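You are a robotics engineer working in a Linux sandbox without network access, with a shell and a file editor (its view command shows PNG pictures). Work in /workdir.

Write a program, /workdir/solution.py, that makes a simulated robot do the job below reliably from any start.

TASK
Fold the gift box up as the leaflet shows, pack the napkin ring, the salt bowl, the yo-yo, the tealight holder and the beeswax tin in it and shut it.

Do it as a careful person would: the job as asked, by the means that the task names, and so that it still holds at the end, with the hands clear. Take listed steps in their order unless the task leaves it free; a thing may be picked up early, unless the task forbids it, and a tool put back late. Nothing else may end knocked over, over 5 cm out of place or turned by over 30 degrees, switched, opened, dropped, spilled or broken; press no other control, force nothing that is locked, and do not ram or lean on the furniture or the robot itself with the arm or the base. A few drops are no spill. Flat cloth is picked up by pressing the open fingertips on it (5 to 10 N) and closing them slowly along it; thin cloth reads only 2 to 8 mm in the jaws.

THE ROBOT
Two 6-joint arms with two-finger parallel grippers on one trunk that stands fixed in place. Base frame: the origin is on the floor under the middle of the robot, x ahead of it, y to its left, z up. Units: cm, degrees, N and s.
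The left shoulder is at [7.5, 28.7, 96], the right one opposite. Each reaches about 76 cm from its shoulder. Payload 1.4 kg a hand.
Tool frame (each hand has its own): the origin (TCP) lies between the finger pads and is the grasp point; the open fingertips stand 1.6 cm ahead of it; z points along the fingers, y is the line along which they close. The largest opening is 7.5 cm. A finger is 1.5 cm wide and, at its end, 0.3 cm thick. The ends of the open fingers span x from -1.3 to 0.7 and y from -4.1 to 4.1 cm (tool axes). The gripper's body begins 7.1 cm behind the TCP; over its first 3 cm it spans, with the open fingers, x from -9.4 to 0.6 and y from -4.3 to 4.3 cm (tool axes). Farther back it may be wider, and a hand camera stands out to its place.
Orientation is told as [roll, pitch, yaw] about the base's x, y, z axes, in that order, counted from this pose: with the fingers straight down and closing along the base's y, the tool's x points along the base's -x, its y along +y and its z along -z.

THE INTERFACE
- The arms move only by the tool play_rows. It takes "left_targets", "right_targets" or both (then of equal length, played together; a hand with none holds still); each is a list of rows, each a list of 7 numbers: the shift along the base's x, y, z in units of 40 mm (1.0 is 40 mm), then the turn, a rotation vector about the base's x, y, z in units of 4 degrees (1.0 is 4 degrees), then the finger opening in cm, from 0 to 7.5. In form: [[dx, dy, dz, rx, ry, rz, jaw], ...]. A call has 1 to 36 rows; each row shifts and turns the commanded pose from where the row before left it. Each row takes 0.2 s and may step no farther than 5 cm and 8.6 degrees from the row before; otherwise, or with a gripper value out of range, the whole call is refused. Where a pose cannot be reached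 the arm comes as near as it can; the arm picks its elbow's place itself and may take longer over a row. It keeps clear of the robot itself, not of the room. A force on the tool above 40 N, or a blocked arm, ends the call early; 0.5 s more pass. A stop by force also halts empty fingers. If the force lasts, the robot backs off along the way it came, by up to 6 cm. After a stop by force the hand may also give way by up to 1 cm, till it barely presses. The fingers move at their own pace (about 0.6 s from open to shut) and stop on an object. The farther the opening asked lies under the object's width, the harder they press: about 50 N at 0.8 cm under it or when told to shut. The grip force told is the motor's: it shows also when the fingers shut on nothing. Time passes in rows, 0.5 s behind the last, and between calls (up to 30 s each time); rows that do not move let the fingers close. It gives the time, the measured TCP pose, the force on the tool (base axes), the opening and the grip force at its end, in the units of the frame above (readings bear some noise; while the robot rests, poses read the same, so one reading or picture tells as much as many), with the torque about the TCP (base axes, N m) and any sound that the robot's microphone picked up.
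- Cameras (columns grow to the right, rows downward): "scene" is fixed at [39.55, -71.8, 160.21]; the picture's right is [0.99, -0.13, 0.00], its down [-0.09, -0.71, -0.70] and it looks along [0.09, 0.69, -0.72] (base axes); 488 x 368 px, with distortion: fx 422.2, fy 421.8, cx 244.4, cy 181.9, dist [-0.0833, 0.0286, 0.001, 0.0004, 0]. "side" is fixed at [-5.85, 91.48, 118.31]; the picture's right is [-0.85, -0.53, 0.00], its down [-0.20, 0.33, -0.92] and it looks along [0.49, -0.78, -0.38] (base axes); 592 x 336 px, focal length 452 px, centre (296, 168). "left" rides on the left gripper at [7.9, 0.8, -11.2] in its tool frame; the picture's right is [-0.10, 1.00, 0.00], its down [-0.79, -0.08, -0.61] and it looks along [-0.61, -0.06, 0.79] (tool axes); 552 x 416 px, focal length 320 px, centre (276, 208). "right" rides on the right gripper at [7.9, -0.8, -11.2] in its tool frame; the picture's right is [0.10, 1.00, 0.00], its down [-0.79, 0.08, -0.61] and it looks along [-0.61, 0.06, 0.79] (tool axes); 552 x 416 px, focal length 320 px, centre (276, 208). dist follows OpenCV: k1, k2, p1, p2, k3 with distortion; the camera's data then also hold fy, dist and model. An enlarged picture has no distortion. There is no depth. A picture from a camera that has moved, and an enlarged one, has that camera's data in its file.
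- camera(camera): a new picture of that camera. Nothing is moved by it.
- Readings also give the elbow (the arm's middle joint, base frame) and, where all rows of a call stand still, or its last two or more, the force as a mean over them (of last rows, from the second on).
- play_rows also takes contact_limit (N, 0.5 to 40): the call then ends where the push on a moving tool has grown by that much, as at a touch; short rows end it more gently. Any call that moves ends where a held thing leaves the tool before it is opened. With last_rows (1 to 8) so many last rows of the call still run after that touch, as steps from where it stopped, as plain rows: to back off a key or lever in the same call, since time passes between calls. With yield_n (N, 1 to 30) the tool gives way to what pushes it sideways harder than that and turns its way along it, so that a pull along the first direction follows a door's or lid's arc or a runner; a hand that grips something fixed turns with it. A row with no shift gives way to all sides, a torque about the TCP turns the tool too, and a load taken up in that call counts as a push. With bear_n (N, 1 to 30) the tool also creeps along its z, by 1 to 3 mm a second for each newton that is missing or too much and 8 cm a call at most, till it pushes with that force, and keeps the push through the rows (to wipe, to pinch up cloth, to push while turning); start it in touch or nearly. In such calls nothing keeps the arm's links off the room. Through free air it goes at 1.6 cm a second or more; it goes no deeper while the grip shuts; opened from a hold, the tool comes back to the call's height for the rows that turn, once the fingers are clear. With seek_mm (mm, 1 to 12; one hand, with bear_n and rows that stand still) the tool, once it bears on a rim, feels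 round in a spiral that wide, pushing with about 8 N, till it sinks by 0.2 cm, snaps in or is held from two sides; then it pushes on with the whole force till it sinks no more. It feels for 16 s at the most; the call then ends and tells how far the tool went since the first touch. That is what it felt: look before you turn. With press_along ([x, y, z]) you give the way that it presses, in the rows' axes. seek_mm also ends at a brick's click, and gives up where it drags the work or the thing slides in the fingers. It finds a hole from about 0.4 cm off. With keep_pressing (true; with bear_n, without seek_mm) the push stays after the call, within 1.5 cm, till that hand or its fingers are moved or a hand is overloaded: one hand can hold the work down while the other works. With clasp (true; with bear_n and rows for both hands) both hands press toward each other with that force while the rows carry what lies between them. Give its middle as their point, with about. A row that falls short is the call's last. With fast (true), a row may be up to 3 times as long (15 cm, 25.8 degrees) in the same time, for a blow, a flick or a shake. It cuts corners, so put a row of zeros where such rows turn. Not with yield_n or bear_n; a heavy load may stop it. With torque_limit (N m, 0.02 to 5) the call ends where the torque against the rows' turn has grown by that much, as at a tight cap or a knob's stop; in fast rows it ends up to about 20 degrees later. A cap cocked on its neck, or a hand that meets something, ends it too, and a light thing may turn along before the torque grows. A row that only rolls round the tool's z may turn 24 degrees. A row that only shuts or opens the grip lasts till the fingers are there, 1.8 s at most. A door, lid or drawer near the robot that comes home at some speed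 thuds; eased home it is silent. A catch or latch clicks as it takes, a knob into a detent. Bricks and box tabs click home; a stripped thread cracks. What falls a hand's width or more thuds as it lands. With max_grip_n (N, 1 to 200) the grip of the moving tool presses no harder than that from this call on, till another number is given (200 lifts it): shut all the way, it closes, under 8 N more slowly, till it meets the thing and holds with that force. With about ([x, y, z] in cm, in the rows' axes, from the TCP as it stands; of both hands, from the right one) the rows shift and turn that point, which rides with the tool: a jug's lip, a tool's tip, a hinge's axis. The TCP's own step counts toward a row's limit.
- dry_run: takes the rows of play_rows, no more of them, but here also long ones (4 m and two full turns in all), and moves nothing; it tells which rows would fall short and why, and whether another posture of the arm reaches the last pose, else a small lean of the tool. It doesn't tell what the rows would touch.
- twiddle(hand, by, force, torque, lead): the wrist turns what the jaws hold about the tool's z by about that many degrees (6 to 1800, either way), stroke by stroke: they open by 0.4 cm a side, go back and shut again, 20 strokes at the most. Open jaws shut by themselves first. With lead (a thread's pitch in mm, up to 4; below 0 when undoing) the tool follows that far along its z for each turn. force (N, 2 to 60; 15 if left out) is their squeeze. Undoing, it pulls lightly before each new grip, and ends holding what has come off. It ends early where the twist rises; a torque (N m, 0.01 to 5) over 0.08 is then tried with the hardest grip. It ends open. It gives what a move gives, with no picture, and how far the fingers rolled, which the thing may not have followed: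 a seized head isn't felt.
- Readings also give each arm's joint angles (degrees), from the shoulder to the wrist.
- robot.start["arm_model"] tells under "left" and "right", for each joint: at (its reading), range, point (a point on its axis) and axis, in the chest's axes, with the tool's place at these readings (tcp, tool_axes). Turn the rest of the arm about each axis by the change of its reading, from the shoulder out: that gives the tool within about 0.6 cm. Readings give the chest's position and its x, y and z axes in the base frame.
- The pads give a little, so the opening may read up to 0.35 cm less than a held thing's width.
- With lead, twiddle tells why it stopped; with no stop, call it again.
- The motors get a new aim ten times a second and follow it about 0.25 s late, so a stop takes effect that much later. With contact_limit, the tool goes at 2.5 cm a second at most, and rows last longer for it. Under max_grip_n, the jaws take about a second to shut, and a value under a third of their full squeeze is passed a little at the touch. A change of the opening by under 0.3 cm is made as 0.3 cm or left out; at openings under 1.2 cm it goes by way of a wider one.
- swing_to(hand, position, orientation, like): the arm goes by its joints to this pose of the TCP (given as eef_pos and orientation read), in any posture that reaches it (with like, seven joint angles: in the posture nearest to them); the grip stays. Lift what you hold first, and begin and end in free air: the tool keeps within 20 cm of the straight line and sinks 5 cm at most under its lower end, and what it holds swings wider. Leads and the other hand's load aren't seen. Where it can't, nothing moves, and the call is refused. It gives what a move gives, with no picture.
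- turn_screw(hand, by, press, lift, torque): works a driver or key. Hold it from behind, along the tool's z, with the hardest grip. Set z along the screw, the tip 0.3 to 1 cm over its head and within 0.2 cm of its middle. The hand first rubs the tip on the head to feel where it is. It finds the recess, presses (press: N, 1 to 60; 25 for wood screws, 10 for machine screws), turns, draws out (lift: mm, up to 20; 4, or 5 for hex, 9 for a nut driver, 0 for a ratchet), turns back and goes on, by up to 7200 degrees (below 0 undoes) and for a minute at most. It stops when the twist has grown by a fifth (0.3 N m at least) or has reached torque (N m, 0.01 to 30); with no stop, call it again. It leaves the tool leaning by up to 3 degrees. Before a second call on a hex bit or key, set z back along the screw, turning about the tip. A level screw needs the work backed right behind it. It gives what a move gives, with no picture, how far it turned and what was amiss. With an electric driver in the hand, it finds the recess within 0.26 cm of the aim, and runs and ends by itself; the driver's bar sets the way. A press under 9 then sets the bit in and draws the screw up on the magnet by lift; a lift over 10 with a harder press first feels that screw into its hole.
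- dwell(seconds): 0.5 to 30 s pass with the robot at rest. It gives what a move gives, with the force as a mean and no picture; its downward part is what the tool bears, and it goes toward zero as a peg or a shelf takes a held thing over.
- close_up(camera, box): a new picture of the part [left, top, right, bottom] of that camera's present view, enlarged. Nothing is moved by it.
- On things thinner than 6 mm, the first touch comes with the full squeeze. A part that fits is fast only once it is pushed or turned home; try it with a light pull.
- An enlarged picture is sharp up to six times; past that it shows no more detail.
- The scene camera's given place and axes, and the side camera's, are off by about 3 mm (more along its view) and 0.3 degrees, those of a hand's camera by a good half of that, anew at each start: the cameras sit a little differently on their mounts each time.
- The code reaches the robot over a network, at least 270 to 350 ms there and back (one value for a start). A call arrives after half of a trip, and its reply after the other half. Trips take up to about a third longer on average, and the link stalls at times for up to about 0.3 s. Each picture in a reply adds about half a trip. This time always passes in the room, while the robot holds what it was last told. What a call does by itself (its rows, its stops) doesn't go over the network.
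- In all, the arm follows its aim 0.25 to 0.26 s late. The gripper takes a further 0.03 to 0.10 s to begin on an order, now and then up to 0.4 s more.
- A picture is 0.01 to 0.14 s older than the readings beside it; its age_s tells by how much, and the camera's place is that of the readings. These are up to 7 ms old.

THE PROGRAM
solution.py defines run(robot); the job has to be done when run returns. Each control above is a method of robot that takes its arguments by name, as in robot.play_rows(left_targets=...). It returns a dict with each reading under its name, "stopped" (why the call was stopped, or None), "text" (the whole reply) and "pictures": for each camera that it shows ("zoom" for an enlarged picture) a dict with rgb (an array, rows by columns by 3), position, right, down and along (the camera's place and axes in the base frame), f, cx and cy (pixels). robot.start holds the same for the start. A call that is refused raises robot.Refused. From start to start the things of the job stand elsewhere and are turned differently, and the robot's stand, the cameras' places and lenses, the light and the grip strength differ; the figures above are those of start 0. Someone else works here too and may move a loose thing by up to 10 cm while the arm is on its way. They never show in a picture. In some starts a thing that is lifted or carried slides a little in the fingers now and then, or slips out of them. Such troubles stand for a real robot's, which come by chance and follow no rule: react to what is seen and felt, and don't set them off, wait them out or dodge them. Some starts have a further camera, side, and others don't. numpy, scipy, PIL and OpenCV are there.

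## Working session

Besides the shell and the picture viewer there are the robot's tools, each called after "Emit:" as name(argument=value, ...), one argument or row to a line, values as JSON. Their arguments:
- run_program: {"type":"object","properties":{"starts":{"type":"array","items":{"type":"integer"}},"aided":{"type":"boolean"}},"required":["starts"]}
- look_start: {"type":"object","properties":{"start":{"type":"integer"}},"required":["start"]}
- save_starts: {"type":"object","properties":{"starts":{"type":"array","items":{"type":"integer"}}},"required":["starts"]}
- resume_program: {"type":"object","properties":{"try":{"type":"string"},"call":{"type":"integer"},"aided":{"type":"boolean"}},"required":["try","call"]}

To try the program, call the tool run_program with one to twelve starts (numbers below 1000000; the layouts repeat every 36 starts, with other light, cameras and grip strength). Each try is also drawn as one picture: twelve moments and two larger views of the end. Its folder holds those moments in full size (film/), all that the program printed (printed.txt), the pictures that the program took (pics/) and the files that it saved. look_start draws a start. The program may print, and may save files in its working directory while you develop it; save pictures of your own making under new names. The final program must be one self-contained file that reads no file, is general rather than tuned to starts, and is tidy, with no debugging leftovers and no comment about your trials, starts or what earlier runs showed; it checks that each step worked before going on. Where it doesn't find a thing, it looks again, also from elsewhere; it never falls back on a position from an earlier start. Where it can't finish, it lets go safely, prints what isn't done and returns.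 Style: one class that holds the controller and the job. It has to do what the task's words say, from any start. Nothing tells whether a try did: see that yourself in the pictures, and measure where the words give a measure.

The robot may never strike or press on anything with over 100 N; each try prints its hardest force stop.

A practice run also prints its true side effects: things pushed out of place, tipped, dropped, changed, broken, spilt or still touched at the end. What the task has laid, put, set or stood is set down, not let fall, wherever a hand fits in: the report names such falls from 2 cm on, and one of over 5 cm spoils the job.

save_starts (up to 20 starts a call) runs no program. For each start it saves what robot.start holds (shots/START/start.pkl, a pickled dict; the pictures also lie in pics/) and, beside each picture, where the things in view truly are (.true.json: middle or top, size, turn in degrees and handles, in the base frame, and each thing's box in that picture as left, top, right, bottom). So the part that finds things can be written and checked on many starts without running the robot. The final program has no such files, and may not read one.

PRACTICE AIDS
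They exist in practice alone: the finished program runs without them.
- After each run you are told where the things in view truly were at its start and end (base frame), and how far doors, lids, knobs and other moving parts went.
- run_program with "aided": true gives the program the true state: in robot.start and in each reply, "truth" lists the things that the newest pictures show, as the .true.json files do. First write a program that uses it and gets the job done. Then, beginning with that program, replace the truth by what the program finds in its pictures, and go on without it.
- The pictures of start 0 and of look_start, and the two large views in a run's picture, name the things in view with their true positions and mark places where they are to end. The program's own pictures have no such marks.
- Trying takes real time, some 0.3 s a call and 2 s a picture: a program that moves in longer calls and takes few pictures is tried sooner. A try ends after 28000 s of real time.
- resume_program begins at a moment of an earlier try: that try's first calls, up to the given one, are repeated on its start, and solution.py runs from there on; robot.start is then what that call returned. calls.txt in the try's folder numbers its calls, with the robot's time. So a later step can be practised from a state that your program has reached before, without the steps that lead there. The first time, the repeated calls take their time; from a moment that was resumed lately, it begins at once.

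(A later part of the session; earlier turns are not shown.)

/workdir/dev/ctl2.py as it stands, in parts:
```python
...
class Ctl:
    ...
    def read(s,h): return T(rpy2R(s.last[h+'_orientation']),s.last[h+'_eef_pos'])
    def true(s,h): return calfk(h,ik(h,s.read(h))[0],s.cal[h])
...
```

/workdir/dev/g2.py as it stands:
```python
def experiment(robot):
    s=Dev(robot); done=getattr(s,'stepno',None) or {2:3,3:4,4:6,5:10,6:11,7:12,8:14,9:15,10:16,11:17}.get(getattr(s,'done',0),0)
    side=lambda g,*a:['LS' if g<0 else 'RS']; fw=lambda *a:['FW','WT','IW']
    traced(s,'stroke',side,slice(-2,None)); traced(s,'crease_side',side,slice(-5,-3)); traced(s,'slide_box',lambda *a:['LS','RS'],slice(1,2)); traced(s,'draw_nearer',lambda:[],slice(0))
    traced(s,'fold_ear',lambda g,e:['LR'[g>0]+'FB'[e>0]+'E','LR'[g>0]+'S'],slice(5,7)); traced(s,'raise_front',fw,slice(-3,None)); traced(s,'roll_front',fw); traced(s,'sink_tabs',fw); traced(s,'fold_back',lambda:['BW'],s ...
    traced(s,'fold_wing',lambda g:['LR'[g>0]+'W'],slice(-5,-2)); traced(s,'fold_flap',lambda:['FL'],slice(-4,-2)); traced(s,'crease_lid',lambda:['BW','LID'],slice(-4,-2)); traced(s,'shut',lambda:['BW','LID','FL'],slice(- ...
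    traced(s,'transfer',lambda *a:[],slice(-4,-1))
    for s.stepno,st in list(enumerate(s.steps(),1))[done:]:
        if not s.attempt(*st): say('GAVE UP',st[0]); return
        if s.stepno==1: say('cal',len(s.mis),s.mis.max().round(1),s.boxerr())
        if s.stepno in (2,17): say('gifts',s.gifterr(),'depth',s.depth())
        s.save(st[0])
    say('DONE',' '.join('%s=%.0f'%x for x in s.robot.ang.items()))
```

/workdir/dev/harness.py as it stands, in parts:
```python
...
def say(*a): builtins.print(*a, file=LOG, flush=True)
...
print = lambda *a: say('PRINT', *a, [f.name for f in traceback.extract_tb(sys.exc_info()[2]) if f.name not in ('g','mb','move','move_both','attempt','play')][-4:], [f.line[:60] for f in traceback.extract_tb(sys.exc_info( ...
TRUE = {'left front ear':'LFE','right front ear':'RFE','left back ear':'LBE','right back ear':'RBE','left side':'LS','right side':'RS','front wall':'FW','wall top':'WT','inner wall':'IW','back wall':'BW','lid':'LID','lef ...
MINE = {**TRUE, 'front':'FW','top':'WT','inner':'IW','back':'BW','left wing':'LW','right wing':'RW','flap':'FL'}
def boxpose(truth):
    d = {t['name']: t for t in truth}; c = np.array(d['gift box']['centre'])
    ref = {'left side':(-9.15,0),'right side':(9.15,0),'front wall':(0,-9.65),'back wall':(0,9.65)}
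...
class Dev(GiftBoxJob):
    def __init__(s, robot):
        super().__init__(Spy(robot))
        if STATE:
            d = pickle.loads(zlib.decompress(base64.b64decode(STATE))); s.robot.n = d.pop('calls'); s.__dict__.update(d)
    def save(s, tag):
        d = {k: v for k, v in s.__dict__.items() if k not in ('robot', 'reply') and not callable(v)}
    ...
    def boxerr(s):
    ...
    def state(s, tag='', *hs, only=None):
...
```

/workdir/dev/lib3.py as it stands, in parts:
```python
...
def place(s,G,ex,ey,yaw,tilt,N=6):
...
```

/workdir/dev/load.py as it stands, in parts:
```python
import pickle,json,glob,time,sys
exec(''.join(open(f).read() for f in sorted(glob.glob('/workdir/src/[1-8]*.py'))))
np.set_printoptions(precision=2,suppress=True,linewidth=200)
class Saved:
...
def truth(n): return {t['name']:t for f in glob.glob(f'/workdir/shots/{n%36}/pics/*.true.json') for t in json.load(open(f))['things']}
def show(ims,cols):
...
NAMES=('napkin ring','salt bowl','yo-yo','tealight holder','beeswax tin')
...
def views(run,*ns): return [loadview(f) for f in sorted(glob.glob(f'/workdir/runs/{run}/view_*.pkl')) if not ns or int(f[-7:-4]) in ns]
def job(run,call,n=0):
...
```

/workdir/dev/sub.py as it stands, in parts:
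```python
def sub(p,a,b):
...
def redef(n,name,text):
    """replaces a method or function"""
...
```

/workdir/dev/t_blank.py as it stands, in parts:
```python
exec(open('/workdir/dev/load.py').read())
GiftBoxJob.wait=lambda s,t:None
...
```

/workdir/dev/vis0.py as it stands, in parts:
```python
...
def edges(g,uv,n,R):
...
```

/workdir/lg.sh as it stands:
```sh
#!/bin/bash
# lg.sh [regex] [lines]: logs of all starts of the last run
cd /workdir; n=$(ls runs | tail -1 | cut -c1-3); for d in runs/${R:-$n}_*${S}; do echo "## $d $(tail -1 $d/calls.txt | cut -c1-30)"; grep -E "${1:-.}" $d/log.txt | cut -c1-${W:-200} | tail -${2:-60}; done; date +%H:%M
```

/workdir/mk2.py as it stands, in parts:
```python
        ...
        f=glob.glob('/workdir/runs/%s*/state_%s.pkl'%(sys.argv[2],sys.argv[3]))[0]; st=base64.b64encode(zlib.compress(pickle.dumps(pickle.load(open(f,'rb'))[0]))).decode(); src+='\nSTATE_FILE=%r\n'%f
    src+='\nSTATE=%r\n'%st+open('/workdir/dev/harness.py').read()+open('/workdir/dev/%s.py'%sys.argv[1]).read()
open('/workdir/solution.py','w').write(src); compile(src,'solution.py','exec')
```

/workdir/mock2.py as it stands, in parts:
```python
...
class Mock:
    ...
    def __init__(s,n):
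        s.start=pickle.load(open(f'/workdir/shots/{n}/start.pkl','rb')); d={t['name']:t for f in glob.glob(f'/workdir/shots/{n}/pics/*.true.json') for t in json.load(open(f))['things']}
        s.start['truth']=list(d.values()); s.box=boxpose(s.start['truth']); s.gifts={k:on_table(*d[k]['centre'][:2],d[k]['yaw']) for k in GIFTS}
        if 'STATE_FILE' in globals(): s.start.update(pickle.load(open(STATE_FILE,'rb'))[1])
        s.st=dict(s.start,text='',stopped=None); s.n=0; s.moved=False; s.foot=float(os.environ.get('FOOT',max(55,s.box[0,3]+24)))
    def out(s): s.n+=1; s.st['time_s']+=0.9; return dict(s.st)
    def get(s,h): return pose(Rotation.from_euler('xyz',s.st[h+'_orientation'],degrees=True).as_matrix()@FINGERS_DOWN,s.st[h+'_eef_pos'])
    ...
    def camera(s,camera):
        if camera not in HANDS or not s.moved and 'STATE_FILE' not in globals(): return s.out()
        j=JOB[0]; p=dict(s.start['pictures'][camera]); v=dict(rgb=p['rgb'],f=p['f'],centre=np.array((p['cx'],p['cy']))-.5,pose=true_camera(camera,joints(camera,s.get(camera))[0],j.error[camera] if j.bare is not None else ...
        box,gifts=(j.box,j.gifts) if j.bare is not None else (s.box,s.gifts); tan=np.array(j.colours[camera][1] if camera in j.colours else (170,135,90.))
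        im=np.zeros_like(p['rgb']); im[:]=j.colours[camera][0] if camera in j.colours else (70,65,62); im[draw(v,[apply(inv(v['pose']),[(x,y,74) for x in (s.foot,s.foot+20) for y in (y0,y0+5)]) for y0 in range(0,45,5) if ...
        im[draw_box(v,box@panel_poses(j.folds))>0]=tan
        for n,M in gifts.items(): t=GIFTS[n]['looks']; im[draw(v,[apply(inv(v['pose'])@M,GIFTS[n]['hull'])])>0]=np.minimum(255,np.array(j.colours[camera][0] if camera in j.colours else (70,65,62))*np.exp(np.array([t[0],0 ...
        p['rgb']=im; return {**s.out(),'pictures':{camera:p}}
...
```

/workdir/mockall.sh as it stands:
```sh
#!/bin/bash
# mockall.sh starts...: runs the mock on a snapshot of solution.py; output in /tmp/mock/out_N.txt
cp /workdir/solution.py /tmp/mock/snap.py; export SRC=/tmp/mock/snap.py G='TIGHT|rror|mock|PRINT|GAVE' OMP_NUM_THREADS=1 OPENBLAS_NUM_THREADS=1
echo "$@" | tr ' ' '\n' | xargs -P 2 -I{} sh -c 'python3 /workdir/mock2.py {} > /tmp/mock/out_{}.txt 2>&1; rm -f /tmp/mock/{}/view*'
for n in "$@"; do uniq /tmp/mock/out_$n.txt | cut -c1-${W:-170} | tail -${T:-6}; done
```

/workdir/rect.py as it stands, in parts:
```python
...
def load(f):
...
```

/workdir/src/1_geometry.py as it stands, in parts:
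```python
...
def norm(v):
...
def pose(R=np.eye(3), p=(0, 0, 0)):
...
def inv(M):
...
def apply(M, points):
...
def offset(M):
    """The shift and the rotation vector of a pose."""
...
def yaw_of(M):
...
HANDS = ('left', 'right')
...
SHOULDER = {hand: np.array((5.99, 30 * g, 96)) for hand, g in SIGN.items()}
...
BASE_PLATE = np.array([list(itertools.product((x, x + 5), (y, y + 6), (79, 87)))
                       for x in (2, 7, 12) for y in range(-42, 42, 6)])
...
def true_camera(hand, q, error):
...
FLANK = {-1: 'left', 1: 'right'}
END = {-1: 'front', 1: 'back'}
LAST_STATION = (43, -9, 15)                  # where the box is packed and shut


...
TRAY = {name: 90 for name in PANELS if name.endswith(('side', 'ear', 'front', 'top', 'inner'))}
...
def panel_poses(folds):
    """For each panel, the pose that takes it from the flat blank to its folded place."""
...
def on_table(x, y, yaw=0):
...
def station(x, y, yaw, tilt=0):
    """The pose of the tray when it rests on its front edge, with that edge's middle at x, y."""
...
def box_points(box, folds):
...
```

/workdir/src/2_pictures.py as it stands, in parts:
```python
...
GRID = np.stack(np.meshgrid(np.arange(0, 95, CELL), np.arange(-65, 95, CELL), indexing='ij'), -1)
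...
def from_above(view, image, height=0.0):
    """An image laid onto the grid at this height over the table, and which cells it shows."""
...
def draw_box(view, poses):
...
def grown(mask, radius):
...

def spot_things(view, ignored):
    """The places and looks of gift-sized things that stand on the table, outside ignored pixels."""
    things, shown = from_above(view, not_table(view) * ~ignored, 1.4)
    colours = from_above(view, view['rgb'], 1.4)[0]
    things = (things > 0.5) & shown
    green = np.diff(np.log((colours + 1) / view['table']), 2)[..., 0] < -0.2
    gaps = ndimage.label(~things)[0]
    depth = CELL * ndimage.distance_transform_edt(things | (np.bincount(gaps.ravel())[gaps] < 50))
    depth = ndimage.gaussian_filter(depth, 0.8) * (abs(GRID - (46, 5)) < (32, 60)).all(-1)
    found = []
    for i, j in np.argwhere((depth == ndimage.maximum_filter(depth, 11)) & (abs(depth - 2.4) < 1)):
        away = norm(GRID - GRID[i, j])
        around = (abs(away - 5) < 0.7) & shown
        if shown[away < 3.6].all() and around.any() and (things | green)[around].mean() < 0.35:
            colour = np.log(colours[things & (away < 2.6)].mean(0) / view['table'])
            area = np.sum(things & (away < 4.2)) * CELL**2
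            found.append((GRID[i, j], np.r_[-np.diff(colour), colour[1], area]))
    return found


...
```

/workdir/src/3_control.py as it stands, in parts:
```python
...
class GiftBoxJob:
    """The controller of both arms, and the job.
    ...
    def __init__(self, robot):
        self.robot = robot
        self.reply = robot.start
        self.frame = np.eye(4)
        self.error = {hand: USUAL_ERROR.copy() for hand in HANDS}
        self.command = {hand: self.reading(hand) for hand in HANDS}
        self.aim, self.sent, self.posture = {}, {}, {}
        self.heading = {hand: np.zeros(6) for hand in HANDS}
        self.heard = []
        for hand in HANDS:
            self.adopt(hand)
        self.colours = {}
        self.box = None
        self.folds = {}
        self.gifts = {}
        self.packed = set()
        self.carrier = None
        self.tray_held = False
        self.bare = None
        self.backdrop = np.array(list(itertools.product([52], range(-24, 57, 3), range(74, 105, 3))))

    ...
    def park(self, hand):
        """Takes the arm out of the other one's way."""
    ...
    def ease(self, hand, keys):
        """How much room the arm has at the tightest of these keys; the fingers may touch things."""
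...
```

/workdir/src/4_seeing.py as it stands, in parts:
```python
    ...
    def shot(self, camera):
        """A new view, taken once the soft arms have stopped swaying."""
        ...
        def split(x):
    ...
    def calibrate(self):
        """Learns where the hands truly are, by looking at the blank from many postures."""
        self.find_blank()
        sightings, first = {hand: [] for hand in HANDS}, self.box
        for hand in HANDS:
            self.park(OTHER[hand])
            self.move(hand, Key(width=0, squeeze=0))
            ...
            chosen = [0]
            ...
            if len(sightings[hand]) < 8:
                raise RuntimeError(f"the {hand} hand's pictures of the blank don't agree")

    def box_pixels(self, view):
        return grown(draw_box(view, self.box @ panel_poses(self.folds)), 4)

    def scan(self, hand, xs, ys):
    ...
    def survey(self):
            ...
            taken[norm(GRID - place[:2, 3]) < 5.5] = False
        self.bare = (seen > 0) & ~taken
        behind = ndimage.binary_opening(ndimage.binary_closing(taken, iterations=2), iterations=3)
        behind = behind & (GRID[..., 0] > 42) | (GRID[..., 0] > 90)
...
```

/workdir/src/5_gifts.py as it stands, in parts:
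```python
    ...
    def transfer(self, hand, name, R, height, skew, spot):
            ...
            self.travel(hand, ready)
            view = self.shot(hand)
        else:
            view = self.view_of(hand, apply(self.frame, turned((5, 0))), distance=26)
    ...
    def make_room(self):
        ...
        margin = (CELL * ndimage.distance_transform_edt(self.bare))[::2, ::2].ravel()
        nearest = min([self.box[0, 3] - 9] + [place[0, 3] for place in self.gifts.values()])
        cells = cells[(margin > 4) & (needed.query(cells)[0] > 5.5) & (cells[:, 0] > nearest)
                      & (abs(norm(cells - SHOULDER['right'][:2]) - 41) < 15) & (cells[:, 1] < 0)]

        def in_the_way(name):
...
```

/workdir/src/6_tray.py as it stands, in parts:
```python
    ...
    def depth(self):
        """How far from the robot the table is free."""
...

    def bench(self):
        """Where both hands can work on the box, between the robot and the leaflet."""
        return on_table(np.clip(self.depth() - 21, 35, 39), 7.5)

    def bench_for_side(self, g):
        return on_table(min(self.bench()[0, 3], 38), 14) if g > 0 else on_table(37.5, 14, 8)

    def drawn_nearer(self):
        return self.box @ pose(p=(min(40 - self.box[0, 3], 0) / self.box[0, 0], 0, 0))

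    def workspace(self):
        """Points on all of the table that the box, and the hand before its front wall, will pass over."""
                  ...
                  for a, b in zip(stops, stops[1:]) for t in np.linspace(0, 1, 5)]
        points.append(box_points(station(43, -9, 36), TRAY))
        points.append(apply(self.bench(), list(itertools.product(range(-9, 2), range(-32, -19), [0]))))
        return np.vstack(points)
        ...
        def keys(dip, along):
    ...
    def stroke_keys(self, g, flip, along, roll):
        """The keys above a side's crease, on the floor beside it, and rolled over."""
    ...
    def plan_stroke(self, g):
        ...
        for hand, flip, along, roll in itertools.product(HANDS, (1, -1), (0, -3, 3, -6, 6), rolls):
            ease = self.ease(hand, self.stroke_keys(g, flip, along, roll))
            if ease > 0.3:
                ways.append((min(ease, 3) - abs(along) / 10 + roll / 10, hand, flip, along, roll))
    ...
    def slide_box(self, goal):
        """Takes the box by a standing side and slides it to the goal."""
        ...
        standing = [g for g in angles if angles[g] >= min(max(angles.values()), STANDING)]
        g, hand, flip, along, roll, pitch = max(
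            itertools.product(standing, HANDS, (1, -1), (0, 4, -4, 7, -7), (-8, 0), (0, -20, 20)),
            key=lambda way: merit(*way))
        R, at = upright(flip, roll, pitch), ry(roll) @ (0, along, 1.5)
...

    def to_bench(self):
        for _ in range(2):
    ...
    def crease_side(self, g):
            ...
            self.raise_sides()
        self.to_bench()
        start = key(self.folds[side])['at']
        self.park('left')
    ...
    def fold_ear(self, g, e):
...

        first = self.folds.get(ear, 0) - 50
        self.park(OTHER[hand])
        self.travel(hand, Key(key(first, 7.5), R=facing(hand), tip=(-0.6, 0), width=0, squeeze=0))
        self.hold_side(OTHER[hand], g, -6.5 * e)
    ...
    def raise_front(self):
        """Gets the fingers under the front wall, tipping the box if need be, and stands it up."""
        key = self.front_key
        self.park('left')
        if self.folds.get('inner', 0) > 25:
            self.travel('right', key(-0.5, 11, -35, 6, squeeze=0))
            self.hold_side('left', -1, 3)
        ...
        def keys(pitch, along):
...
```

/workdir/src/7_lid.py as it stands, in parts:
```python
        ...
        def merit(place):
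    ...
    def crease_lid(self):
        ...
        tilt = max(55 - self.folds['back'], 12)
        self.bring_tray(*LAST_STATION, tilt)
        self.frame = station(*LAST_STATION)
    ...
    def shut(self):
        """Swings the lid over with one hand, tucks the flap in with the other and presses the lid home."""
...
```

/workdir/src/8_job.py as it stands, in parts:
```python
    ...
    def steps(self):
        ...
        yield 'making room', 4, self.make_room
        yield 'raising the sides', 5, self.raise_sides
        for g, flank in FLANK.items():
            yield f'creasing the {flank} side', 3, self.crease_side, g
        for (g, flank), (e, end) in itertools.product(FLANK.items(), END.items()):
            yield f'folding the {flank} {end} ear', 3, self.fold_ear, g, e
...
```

Emit:
resume_program(
  try="091_start20",
  call=253,
  aided=true,
)

```text
start 20: the program ran to its end; ended at 807 s after 21 calls; force stops 1, the hardest at 40 N; side effects: none; picture: runs/092_start20/film.png
truly, at the start (base frame, cm): gift box middle [48.9, 21.6, 74.1], turned 3.0 degrees; napkin ring middle [58.6, -1.6, 75.2], turned -162.0 degrees; gift box inside top [48.9, 21.8, 74.3], turned 3.0 degrees; salt bowl middle [55.1, -11.8, 75.2], turned -118.0 degrees; yo-yo middle [57.6, -23.5, 75.2], turned -62.0 degrees; tealight holder middle [70.1, 2.1, 75.2], turned -5.0 degrees; beeswax tin middle [43.3, -10.3, 75.0], turned -127.0 degrees; gift box left side middle [37.3, 21.0, 74.1], turned to 0.0 degrees (shut 90.0, open 0.0); gift box left front ear middle [38.0, 8.7, 74.1], turned to -0.0 degrees (shut 90.0, open 0.0); gift box left back ear middle [36.7, 33.0, 74.1], turned to 0.0 degrees (shut 90.0, open 0.0); gift box front wall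 middle [49.6, 9.5, 74.1], turned to -0.0 degrees (shut 90.0, open 0.0); gift box wall top middle [49.8, 6.7, 74.1], turned to -0.0 degrees (shut 90.0, open 0.0); gift box inner wall middle [49.9, 4.0, 74.1], turned to 0.0 degrees (shut 90.0, open 0.0); gift box back wall middle [48.3, 33.7, 74.1], turned to -0.0 degrees (shut 90.0, open 0.0); wax pot middle [37.0, -76.0, 76.0], turned -90.0 degrees; gift box left lid wing middle [37.0, 45.0, 74.1], turned to 0.0 degrees (shut 90.0, open 0.0)
truly, at the end (base frame, cm): gift box middle [38.8, 7.5, 74.2], turned -1.0 degrees; napkin ring middle [48.1, -18.3, 75.2], turned -177.0 degrees; gift box inside top [38.8, 7.7, 74.3], turned -1.0 degrees; salt bowl middle [55.1, -11.8, 75.2], turned -118.0 degrees; yo-yo middle [57.6, -23.5, 75.2], turned -62.0 degrees; tealight holder middle [70.1, 2.1, 75.2], turned -5.0 degrees; beeswax tin middle [48.5, -27.4, 75.0], turned -157.0 degrees; gift box left side middle [29.4, 7.7, 76.6], turned to 82.6 degrees (shut 90.0, open 0.0); gift box right side middle [48.3, 7.2, 76.6], turned to 81.3 degrees (shut 90.0, open 0.0); gift box left front ear middle [29.0, -4.5, 76.6], turned to -0.9 degrees (shut 90.0, open 0.0); gift box front wall middle [38.5, -4.6, 74.2], turned to 0.2 degrees (shut 90.0, open 0.0); gift box left back ear middle [29.6, 19.8, 76.6], turned to -0.8 degrees (shut 90.0, open 0.0); gift box right front ear middle [48.1, -5.0, 76.6], turned to -0.8 degrees (shut 90.0, open 0.0); gift box wall top middle [38.4, -7.4, 74.2], turned to -0.0 degrees (shut 90.0, open 0.0); gift box back wall middle [39.1, 19.6, 74.2], turned to -0.0 degrees (shut 90.0, open 0.0); gift box right back ear middle [48.7, 19.3, 76.6], turned to -0.8 degrees (shut 90.0, open 0.0)
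truly, parts that move: gift box left side turns from 90 (shut) to 0 (open) degrees: 0 at the start, 0 to 140 on the way, 82.6 at the end; gift box left front ear turns from 90 (shut) to 0 (open) degrees: -0 at the start, -11.3 to -0 on the way, -0.9 at the end; gift box left back ear turns from 90 (shut) to 0 (open) degrees: 0 at the start, -11.3 to 0 on the way, -0.8 at the end; gift box front wall turns from 90 (shut) to 0 (open) degrees: -0 at the start, -0 to 0.8 on the way, 0.2 at the end; gift box wall top turns from 90 (shut) to 0 (open) degrees: -0 at the start, -0 to -0 on the way, -0 at the end; gift box inner wall turns from 90 (shut) to 0 (open) degrees: 0 at the start, 0 to 0 on the way, -0 at the end; gift box back wall turns from 90 (shut) to 0 (open) degrees: -0 at the start, -1.1 to 0.1 on the way, -0 at the end; gift box left lid wing turns from 90 (shut) to 0 (open) degrees: 0 at the start, 0 to 0 on the way, 0 at the end
```

```bash
cd /workdir && W=200 ./lg.sh; python3 mont.py 2 500 runs/092_start20/pics/*.png
```

```text
## runs/092_start20 274 806.4 s camera
mv err-0.3,0.1,0.1  l[-5.8 41.4 26.8] dR[0 0 0] w7.33 g0 F[ 0 -1 -1]
mv err-0.3,0.1,0.0 LS=82 RS=82 r[-12.  -11.6   7.4] dR[0 0 0] w0.06 g0 F[ 0 -1  0]
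mv err-0.3,0.1,0.1 LS=82 l[-9.7  6.3  7.7] dR[0 0 0] w4.03 g0 F[0 0 1]
mv err-0.1,0.1,0.1 LS=84 l[-9.5  6.5  0.7] dR[0 0 0] w0.22 g34 F[0 0 0]
mv err3.1,-0.9,0.4 LS=106 l[-12.3   7.7  -0.4] dR[2 7 0] w0.22 g34 F[ 0 -1  3]
 part err3.3,-1.0,0.4 LS=107 l[-12.5   7.8  -0.4] dR[3 7 0] w0.22 g34 F[ 0 -1  2] r[-10.3 -12.8   2.4] dR[0 0 0] w0.06 g0 F[-1  0  0]
 part err3.3,-0.9,0.6 LS=107 l[-12.6   7.8  -0.4] dR[3 7 0] w0.22 g34 F[ 0 -2  3] r[ -7.7 -12.7   2.4] dR[0 0 0] w0.06 g0 F[-3 -2  1]
 part err3.4,-1.0,0.7 LS=107 RS=81 l[-12.6   7.9  -0.5] dR[3 7 0] w0.22 g34 F[ 0 -1  2] r[ -5.8 -10.9   2.4] dR[0 0 0] w0.06 g0 F[-1  0  0]
 part err3.4,-1.0,0.7 LS=107 RS=81 l[-12.6   7.9  -0.5] dR[3 7 0] w0.22 g35 F[ 0 -2  2] r[-5.7 -8.2  2.5] dR[0 0 0] w0.06 g0 F[1 0 0]
 part err3.4,-1.0,0.7 LS=107 RS=81 l[-12.6   7.9  -0.5] dR[3 7 0] w0.22 g34 F[ 0 -1  2] r[-7.3 -6.2  2.4] dR[0 0 0] w0.06 g0 F[1 1 0]
mv err3.4,-1.0,0.5 LS=107 r[ -6.6 -11.8   7.4] dR[0 0 0] w0.06 g0 F[ 1  0 -1]
mv err-0.0,0.4,0.6 LS=83 l[-9.3  6.   8.6] dR[0 0 0] w3.23 g0 F[ 1 -1  0]
mv err-0.0,0.4,0.7 LS=83 RS=81 l[-5.9 41.5 26.7] dR[0 0 0] w3.23 g0 F[-1 -1 -1]
mv err-0.0,0.4,0.7 LS=83 RS=81 r[-1.9 -1.7 21.3] dR[0 0 0] w0.06 g0 F[ 1 -2  0]
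 look 274 r 0.95 (38.5,7.5,-1) err-0.3,0.0,0.2 
20:41
```

View /workdir/pics/m.png

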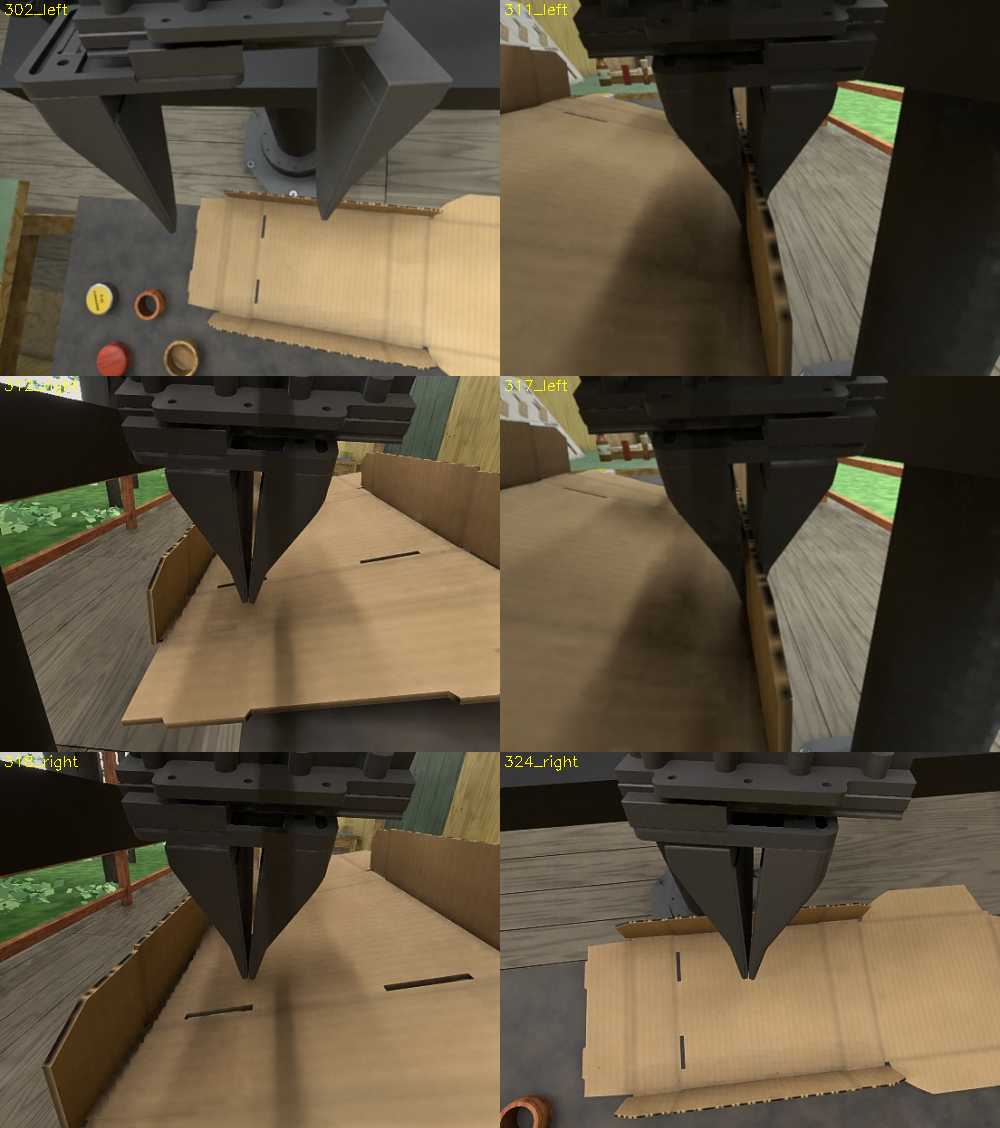

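```bash
cd /workdir && cat > /tmp/b.py <<'E'
exec(open('/workdir/dev/load.py').read())
import re
ims=[]; row2=[]
for d in sorted(glob.glob('/workdir/runs/091_*')):
    a,b=[int(x) for x in re.findall(r'== finding.* call (\d+)',open(d+'/log.txt').read())]
    V=[v for v in views(d.split('/')[-1],*range(9,b+1)) if 'card' in v and v['camera'] in HANDS]
    S=0;N=0
    for v in V:
        v['clear']=v['clear']*~grown(draw_box(v,v['box']@panel_poses({})),6)
        p,sh=from_above(v,np.log((v['rgb']+1)/v['table'])); S=S+p*sh[...,None]; N=N+sh
    L=S/np.maximum(N,1)[...,None]; L=L[10:130,10:290]
    ims.append(cv2.resize(np.exp(L)*100*(N[10:130,10:290,None]>0),None,fx=1.5,fy=1.5)); ims.append(cv2.resize(np.repeat((100+600*(L[...,1]-L[...,2]))[...,None],3,2),None,fx=1.5,fy=1.5))
show([i[::-1,::-1] for i in ims],4)
E
python3 /tmp/b.py
```

```text
(no output)
```

View /workdir/pics/m.png

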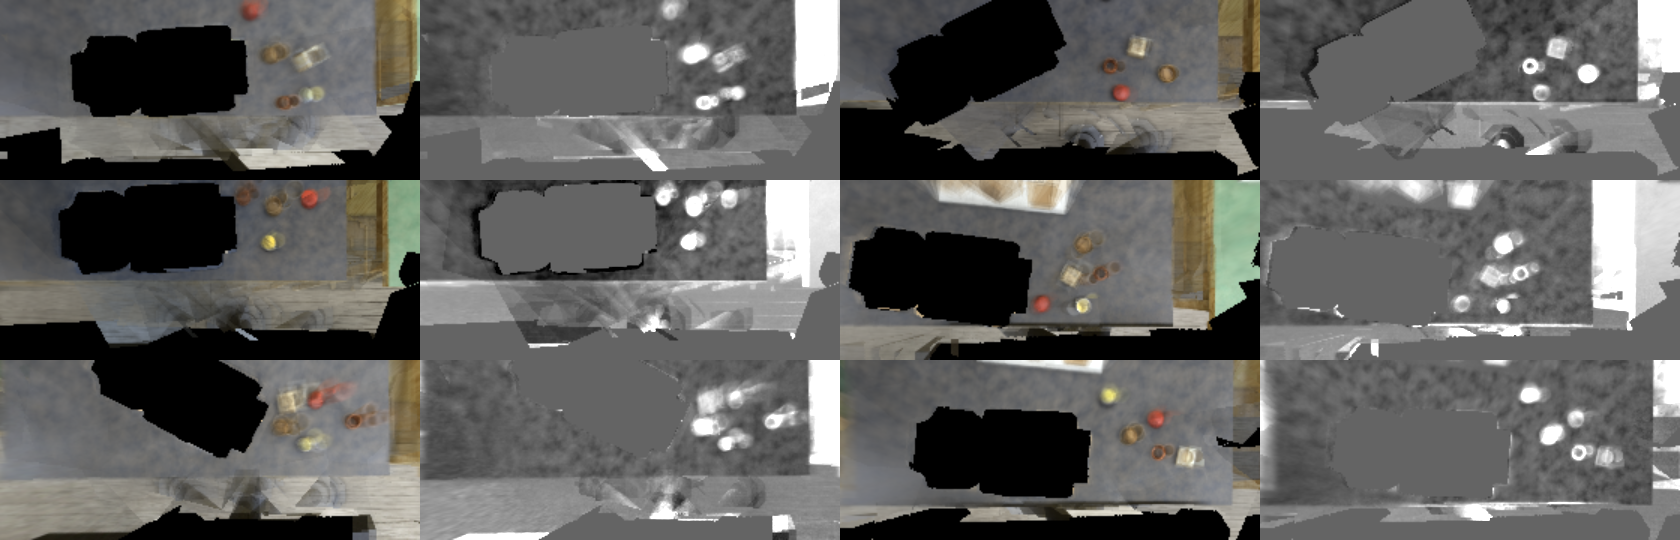

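```bash
cd /workdir && cat > /tmp/e.py <<'E'
exec(open('/workdir/dev/sub.py').read())
sub(2,'''def spot_things(''','''def near_edge(views, ignored):
    """The x at which the table begins: it is bluer than the floor beside it."""
    steps = []
    for view, mask in zip(views, ignored):
        plan, shown = from_above({**view, 'clear': view['clear'] * ~mask}, np.log(view['rgb'] + 1))
        tint = np.where(shown, plan[..., 1] - plan[..., 2], np.nan)
        steps.append(np.roll(tint, 2, 0) - np.roll(tint, -2, 0))
    steps, xs = np.clip(np.hstack(steps), -0.08, 0.08), GRID[:, 0, 0]
    contrast = np.nansum(steps, 1) / (np.isfinite(steps).sum(1) + 20) * (abs(xs - 26) < 12)
    return xs[np.argmax(ndimage.gaussian_filter(contrast, 1))] if contrast.max() > 0.03 else BASE_PLATE[..., 0].max()


def spot_things(''')
sub(4,'''        self.bare = (seen > 0) & ~taken
''','''        self.edge = near_edge(views, map(self.box_pixels, views))
        self.bare = (seen > 0) & ~taken & (GRID[..., 0] > self.edge)
''')
sub(3,"        self.bare = None\n","        self.bare = self.edge = None\n")
sub(5,'''        nearest = min([self.box[0, 3] - 9] + [place[0, 3] for place in self.gifts.values()])
''','')
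sub(5,''' & (cells[:, 0] > nearest)
                      & (abs(norm(cells - SHOULDER['right'][:2]) - 41) < 15) & (cells[:, 1] < 0)]''',''' & (cells[:, 1] < 0)
                      & (abs(norm(cells - SHOULDER['right'][:2]) - 41) < 15)]''')
redef(6,'bench','''
    def bench(self):
        """Where both hands can work on the box: before the leaflet, with all its floor on the table."""
        return on_table(max(np.clip(self.depth() - 21, 35, 39), self.edge + 10.5), 7.5)
''')
redef(6,'bench_for_side','''
    def bench_for_side(self, g):
        x, yaw = (min(self.bench()[0, 3], 38), 0) if g > 0 else (37.5, 8)
        return on_table(max(x, self.edge + 10), 14, yaw)
''')
redef(6,'drawn_nearer','''
    def drawn_nearer(self):
        return self.box @ pose(p=(min(max(40, self.edge + 10) - self.box[0, 3], 0) / self.box[0, 0], 0, 0))
''')
sub('/workdir/mock2.py',"        im[draw_box(v,","        u,w=np.meshgrid(np.arange(552),np.arange(416)); ray=np.stack([(u-v['centre'][0])/v['f'],(w-v['centre'][1])/v['f'],u*0+1],-1)@v['pose'][:3,:3].T; im[v['pose'][0,3]+ray[...,0]*(74-v['pose'][2,3])/np.minimum(ray[...,2],-.01)<s.edge]=(72,70,60)\n        im[draw_box(v,")
sub('/workdir/mock2.py',"s.foot=float(os.environ.get('FOOT',max(55,s.box[0,3]+24)))","s.edge=json.load(open('/workdir/dev/edges.json'))[n%36]; s.foot=float(os.environ.get('FOOT',max(54,s.box[0,3]+22,s.edge+37,*[M[0,3]+8 for M in s.gifts.values() if M[1,3]>-5])))")
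E
python3 /tmp/e.py; cat > /tmp/b.py <<'E'
exec(open('/workdir/dev/load.py').read().replace("''.join(open(f).read() for","''.join(open(f).read().replace('    return xs[np.argmax','    print(np.sort(contrast[contrast==ndimage.maximum_filter(contrast,9)])[-2:].round(3)*100,end=\" \")\\n    return xs[np.argmax') for"))
import re
for d in sorted(glob.glob('/workdir/runs/091_*')):
    a,b=[int(x) for x in re.findall(r'== finding.* call (\d+)',open(d+'/log.txt').read())]
    V=views(d.split('/')[-1],*range(a+1,b+1))
    print(d[-7:],len(V),near_edge(V,[grown(draw_box(v,v['box']@panel_poses({})),4) for v in V]))
GiftBoxJob.wait=lambda s,t:None
E=[]; import io,contextlib
for n in range(36):
    s=GiftBoxJob(Saved(n)); s.box=boxpose(list(truth(n).values())); V=[s.shot(c) for c in s.robot.start['pictures']]
    with contextlib.redirect_stdout(io.StringIO()): E.append(float(near_edge(V,map(s.box_pixels,V))))
    print('%d:%.0f(%.0f)'%(n,E[-1],s.box[0,3]),end=' ')
json.dump(E,open('/workdir/dev/edges.json','w'))
E
python3 /tmp/b.py
```

```text
[1.5 2.1] _start1 9 17
[0.9 6.4] start10 13 31.0
[0.9 6.3] start20 13 31.5
[2.  6.2] start23 11 17.5
[1.4 4.7] start28 12 25.5
[1.2 4.6] _start5 11 18.0
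```

```bash
cd /workdir && cat > /tmp/b.py <<'E'
exec(open('/workdir/dev/load.py').read().replace("''.join(open(f).read() for","''.join(open(f).read().replace('    return xs[np.argmax','    k=np.flatnonzero(contrast==ndimage.maximum_filter(contrast,9)); k=k[np.argsort(-contrast[k])[:2]]; print(xs[k],contrast[k].round(3)*100,end=\" \")\\n    return xs[np.argmax') for"))
import re
for d in sorted(glob.glob('/workdir/runs/091_*')):
    a,b=[int(x) for x in re.findall(r'== finding.* call (\d+)',open(d+'/log.txt').read())]
    s=job(d.split('/')[-1],b)
    for rng in (range(a+1),range(b+1)):
        V=[v for v in views(d.split('/')[-1],*rng)]
        for v in V:
            if 'angles' in v: v['pose']=true_camera(v['camera'],v['angles'],s.error[v['camera']])
        print(d[-7:],len(V),near_edge(V,map(s.box_pixels,V)),end=' || ')
    print()
GiftBoxJob.wait=lambda s,t:None
for n in (35,):
    s=GiftBoxJob(Saved(n)); s.box=boxpose(list(truth(n).values())); V=[s.shot(c) for c in s.robot.start['pictures']]
    print(near_edge(V,map(s.box_pixels,V)),yaw_of(s.box),s.box[:2,3],[truth(n)[k]['centre'][:2] for k in NAMES]); show([cv2.resize(from_above(v,v['rgb'])[0][::-1,::-1],None,fx=1.2,fy=1.2) for v in V],4)
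E
python3 /tmp/b.py
```

```text
[26.5 36.5] [5.7 1.3] _start1 26 26.5 || [26.5 36.5] [5.  1.4] _start1 35 26.5 || 
[31.5 14.5] [6.7 1. ] start10 26 31.0 || [31.5 14.5] [6.6 0.8] start10 39 31.0 || 
[32.  19.5] [6.9 0.3] start20 26 31.5 || [32. 16.] [6.7 0.3] start20 39 31.5 || 
[16.5 26. ] [7.1 2.1] start23 26 16.5 || [16. 26.] [6.4 2.1] start23 37 16.5 || 
[26. 22.] [4.3 0.4] start28 26 26.0 || [26.  14.5] [4.5 0.6] start28 38 26.0 || 
[17.  35.5] [5.7 0.7] _start5 26 17.5 || [17.  35.5] [5.2 0.6] _start5 37 17.5 || 
[37.  19.5] [6.3 0.3] 37.0 -7.804910328719712 [48.82 17.66] [[57.2, -14.3], [46.1, -35.7], [48.2, -17.6], [51.5, -27.1], [66.3, -29.6]]
```

View /workdir/pics/m.png

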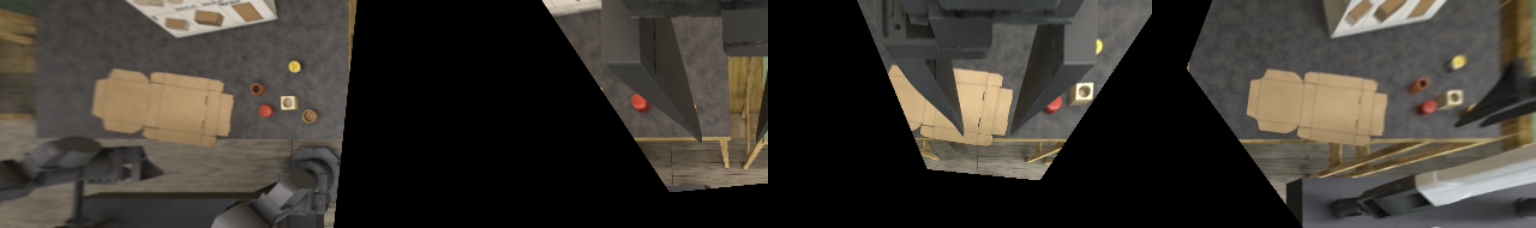

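```bash
cd /workdir && cat > /tmp/e.py <<'E'
exec(open('/workdir/dev/sub.py').read())
sub(4,"        self.edge = near_edge(views, map(self.box_pixels, views))\n","")
sub(2,'''(abs(xs - 26) < 12)
    return xs[np.argmax(ndimage.gaussian_filter(contrast, 1))] if contrast.max() > 0.03 else BASE_PLATE[..., 0].max()''','''(abs(xs - 28) < 15)
    return xs[np.argmax(ndimage.gaussian_filter(contrast, 1))]''')
sub(4,'''        sightings, first = {hand: [] for hand in HANDS}, self.box
''','''        sightings, first, views = {hand: [] for hand in HANDS}, self.box, []
''')
sub(4,'''                view = self.shot(hand)
                if 'card' not in view:''','''                views.append(view := self.shot(hand))
                if 'card' not in view:''')
sub(4,'''pictures of the blank don't agree")
''','''pictures of the blank don't agree")
        for view in views:
            view['pose'] = true_camera(view['camera'], view['angles'], self.error[view['camera']])
        self.edge = near_edge(views, map(self.box_pixels, views))
''')
sub(4,'"""Learns where the hands truly are, by looking at the blank from many postures."""','"""Learns where the hands and the table\'s edge truly are, by looking at the blank from many postures."""')
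redef(6,'bench','''
    def bench(self, g):
        """Where both hands can work on a side: before the leaflet, with that side on the table."""
        return on_table(max(np.clip(self.depth() - 21, 35, 39), self.edge + (11 if g < 0 else 5.5)), 7.5)

    def last_station(self):
        """Where the box is packed and shut."""
        return max(43, self.edge + 11.5), -9, 15
''')
redef(6,'bench_for_side','''
    def bench_for_strokes(self, g):
        x, yaw = (min(self.bench(g)[0, 3], 38), 0) if g > 0 else (37.5, 8)
        return on_table(max(x, self.edge + 8 - 2 * g), 14, yaw)
''')
sub(6,'bench_for_side','bench_for_strokes')
sub(6,"max(40, self.edge + 10)","max(40, self.edge + 8.5)")
sub(6,"self.bench_for_strokes(1), self.bench()]","self.bench_for_strokes(1), self.bench(1), self.bench(-1)]")
sub(6,"points.append(box_points(station(43, -9, 36), TRAY))","points += [box_points(station(*place), TRAY) for place in ((43, -9, 36), self.last_station())]")
sub(6,"apply(self.bench(), list","apply(self.bench(-1), list")
redef(6,'to_bench','''
    def to_bench(self, g):
        for _ in range(2):
            if norm(offset(inv(self.bench(g)) @ self.box) / (1.5, 3, 1, 1, 1, 6)) > 1:
                self.slide_box(self.bench(g))
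''')
sub(6,"        self.to_bench()\n","        self.to_bench(g)\n")
sub(6,'''        first = self.folds.get(ear, 0) - 50
''','''        first = self.folds.get(ear, 0) - 50
        self.to_bench(g)
''')
sub(6,'''        key = self.front_key
        self.park('left')
        if self.folds''','''        key = self.front_key
        self.to_bench(-1)
        self.park('left')
        if self.folds''')
sub(6,'''        g, hand, flip, along, roll, pitch = max(
            itertools.product(standing, HANDS, (1, -1), (0, 4, -4, 7, -7), (-8, 0), (0, -20, 20)),
            key=lambda way: merit(*way))''','''        places = (0, 3, -3) if any(name.endswith('ear') for name in self.folds) else (0, 4, -4, 7, -7)
        g, hand, flip, along, roll, pitch = max(
            itertools.product(standing, HANDS, (1, -1), places, (-8, 0), (0, -20, 20)), key=lambda way: merit(*way))''')
sub(6,'''            ease = self.ease(hand, self.stroke_keys(g, flip, along, roll))
            if ease > 0.3:''','''            ease = self.ease(hand, self.stroke_keys(g, flip, along, roll))
            if ease > 0.3 and apply(self.frame, (2.3, along, 0))[0] > self.edge + 1.5:''')
sub(1,"LAST_STATION = (43, -9, 15)                  # where the box is packed and shut\n","")
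sub(3,"*LAST_STATION","*self.last_station()"); sub(7,"*LAST_STATION","*self.last_station()")
sub(8,"itertools.product(FLANK.items(), END.items())","itertools.product(reversed(FLANK.items()), END.items())")
sub(8,"'raising the sides', 5","'raising the sides', 10")
sub('/workdir/dev/harness.py',"s.__dict__.update(d)\n","s.edge = 26.0; s.__dict__.update(d)\n")
sub('/workdir/dev/g2.py',"s.mis.max().round(1),s.boxerr())","s.mis.max().round(1),s.boxerr(),'edge',s.edge)")
E
python3 /tmp/e.py; python3 mk2.py g2; (./mockall.sh 20 35 27 30 > /tmp/mock/all.txt 2>&1 &) ; sleep 1; cat > dev/g3.py <<'E'
def experiment(robot):
    s=Dev(robot); m=s.move_both
    def mb(paths,**o):
        h=list(paths)[0]; keys=paths[h]
        if o.get('hold')==10:
            for i in range(len(keys)):
                m({h:keys[i:i+1]}); 
                if i in (0,1,2,3,5): s.robot.camera(camera='scene')
                s.state(' part','left',only=('BW','LID','LBE','RBE','LW','RW')); say(s.robot.true['gift box']['centre'],s.robot.true['gift box lid']['centre'])
            raise KeyError
        else: m(paths,**o)
    s.move_both=mb
    s.shut()
E
python3 mk2.py g3 091_start28 517 && echo ok
```

```text
ok
```

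Emit:
resume_program(
  try="091_start28",
  call=517,
  aided=true,
)

```text
start 28: the program ran to its end; ended at 1756 s after 20 calls; force stops 1, the hardest at 40 N; side effects: gift box lid is still touched; picture: runs/093_start28/film.png
truly, at the start (base frame, cm): gift box middle [51.5, 11.9, 74.1], turned -27.0 degrees; napkin ring middle [44.3, -38.2, 75.2], turned 22.0 degrees; gift box inside top [51.6, 12.1, 74.3], turned -27.0 degrees; salt bowl middle [42.4, -14.3, 75.2], turned 103.0 degrees; yo-yo middle [51.4, -26.3, 75.2], turned -98.0 degrees; tealight holder middle [50.4, -16.5, 75.2], turned -171.0 degrees; beeswax tin middle [37.1, -22.4, 75.0], turned 80.0 degrees; gift box left front ear middle [35.6, 6.2, 74.1], turned to -0.0 degrees (shut 90.0, open 0.0); gift box inner wall middle [43.5, -3.8, 74.1], turned to 0.0 degrees (shut 90.0, open 0.0); gift box left side middle [41.2, 17.2, 74.1], turned to 0.0 degrees (shut 90.0, open 0.0); gift box wall top middle [44.8, -1.4, 74.1], turned to -0.0 degrees (shut 90.0, open 0.0); gift box front wall middle [46.0, 1.1, 74.1], turned to -0.0 degrees (shut 90.0, open 0.0); gift box left back ear middle [46.7, 27.9, 74.1], turned to 0.0 degrees (shut 90.0, open 0.0); gift box right front ear middle [56.3, -4.3, 74.1], turned to -0.0 degrees (shut 90.0, open 0.0); gift box right side middle [61.9, 6.7, 74.1], turned to 0.0 degrees (shut 90.0, open 0.0); gift box back wall middle [57.0, 22.7, 74.1], turned to -0.0 degrees (shut 90.0, open 0.0)
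truly, at the end (base frame, cm): gift box middle [44.5, -10.8, 74.1], turned 17.0 degrees; napkin ring middle [44.1, -10.5, 75.5], turned 69.0 degrees; gift box inside top [44.4, -10.6, 74.3], turned 17.0 degrees; salt bowl middle [41.0, -16.2, 75.5], turned 120.0 degrees; yo-yo middle [47.0, -4.9, 75.5], turned -51.0 degrees; tealight holder middle [38.2, -7.4, 75.5], turned -164.0 degrees; beeswax tin middle [49.6, -13.4, 75.3], turned 98.0 degrees; gift box wall top middle [47.2, -19.7, 79.1], turned to 88.5 degrees (shut 90.0, open 0.0); gift box lid middle [42.3, -3.7, 87.9], turned to 14.1 degrees (shut 90.0, open 0.0); gift box inner wall middle [47.1, -19.3, 76.7], turned to 90.7 degrees (shut 90.0, open 0.0); gift box front wall middle [47.3, -20.0, 76.6], turned to 89.4 degrees (shut 90.0, open 0.0); gift box back wall middle [41.6, -1.6, 76.6], turned to 90.3 degrees (shut 90.0, open 0.0); gift box left front ear middle [41.3, -21.5, 76.6], turned to 89.6 degrees (shut 90.0, open 0.0); gift box right front ear middle [53.2, -17.8, 76.6], turned to 89.6 degrees (shut 90.0, open 0.0); gift box right back ear middle [47.9, 0.0, 76.6], turned to 91.9 degrees (shut 90.0, open 0.0); gift box right lid wing middle [51.1, -3.0, 87.8], turned to 92.4 degrees (shut 90.0, open 0.0)
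truly, parts that move: gift box left front ear turns from 90 (shut) to 0 (open) degrees: -0 at the start, -11.9 to 151.9 on the way, 89.6 at the end; gift box inner wall turns from 90 (shut) to 0 (open) degrees: 0 at the start, 0 to 108.5 on the way, 90.7 at the end; gift box left side turns from 90 (shut) to 0 (open) degrees: 0 at the start, 0 to 140.3 on the way, 89.8 at the end; gift box wall top turns from 90 (shut) to 0 (open) degrees: -0 at the start, -0 to 97.5 on the way, 88.5 at the end; gift box front wall turns from 90 (shut) to 0 (open) degrees: -0 at the start, -0 to 91.4 on the way, 89.4 at the end; gift box left back ear turns from 90 (shut) to 0 (open) degrees: 0 at the start, -11.9 to 149.9 on the way, 87.6 at the end; gift box right front ear turns from 90 (shut) to 0 (open) degrees: -0 at the start, -5.8 to 155.1 on the way, 89.6 at the end; gift box right side turns from 90 (shut) to 0 (open) degrees: 0 at the start, 0 to 137.3 on the way, 89.2 at the end
```

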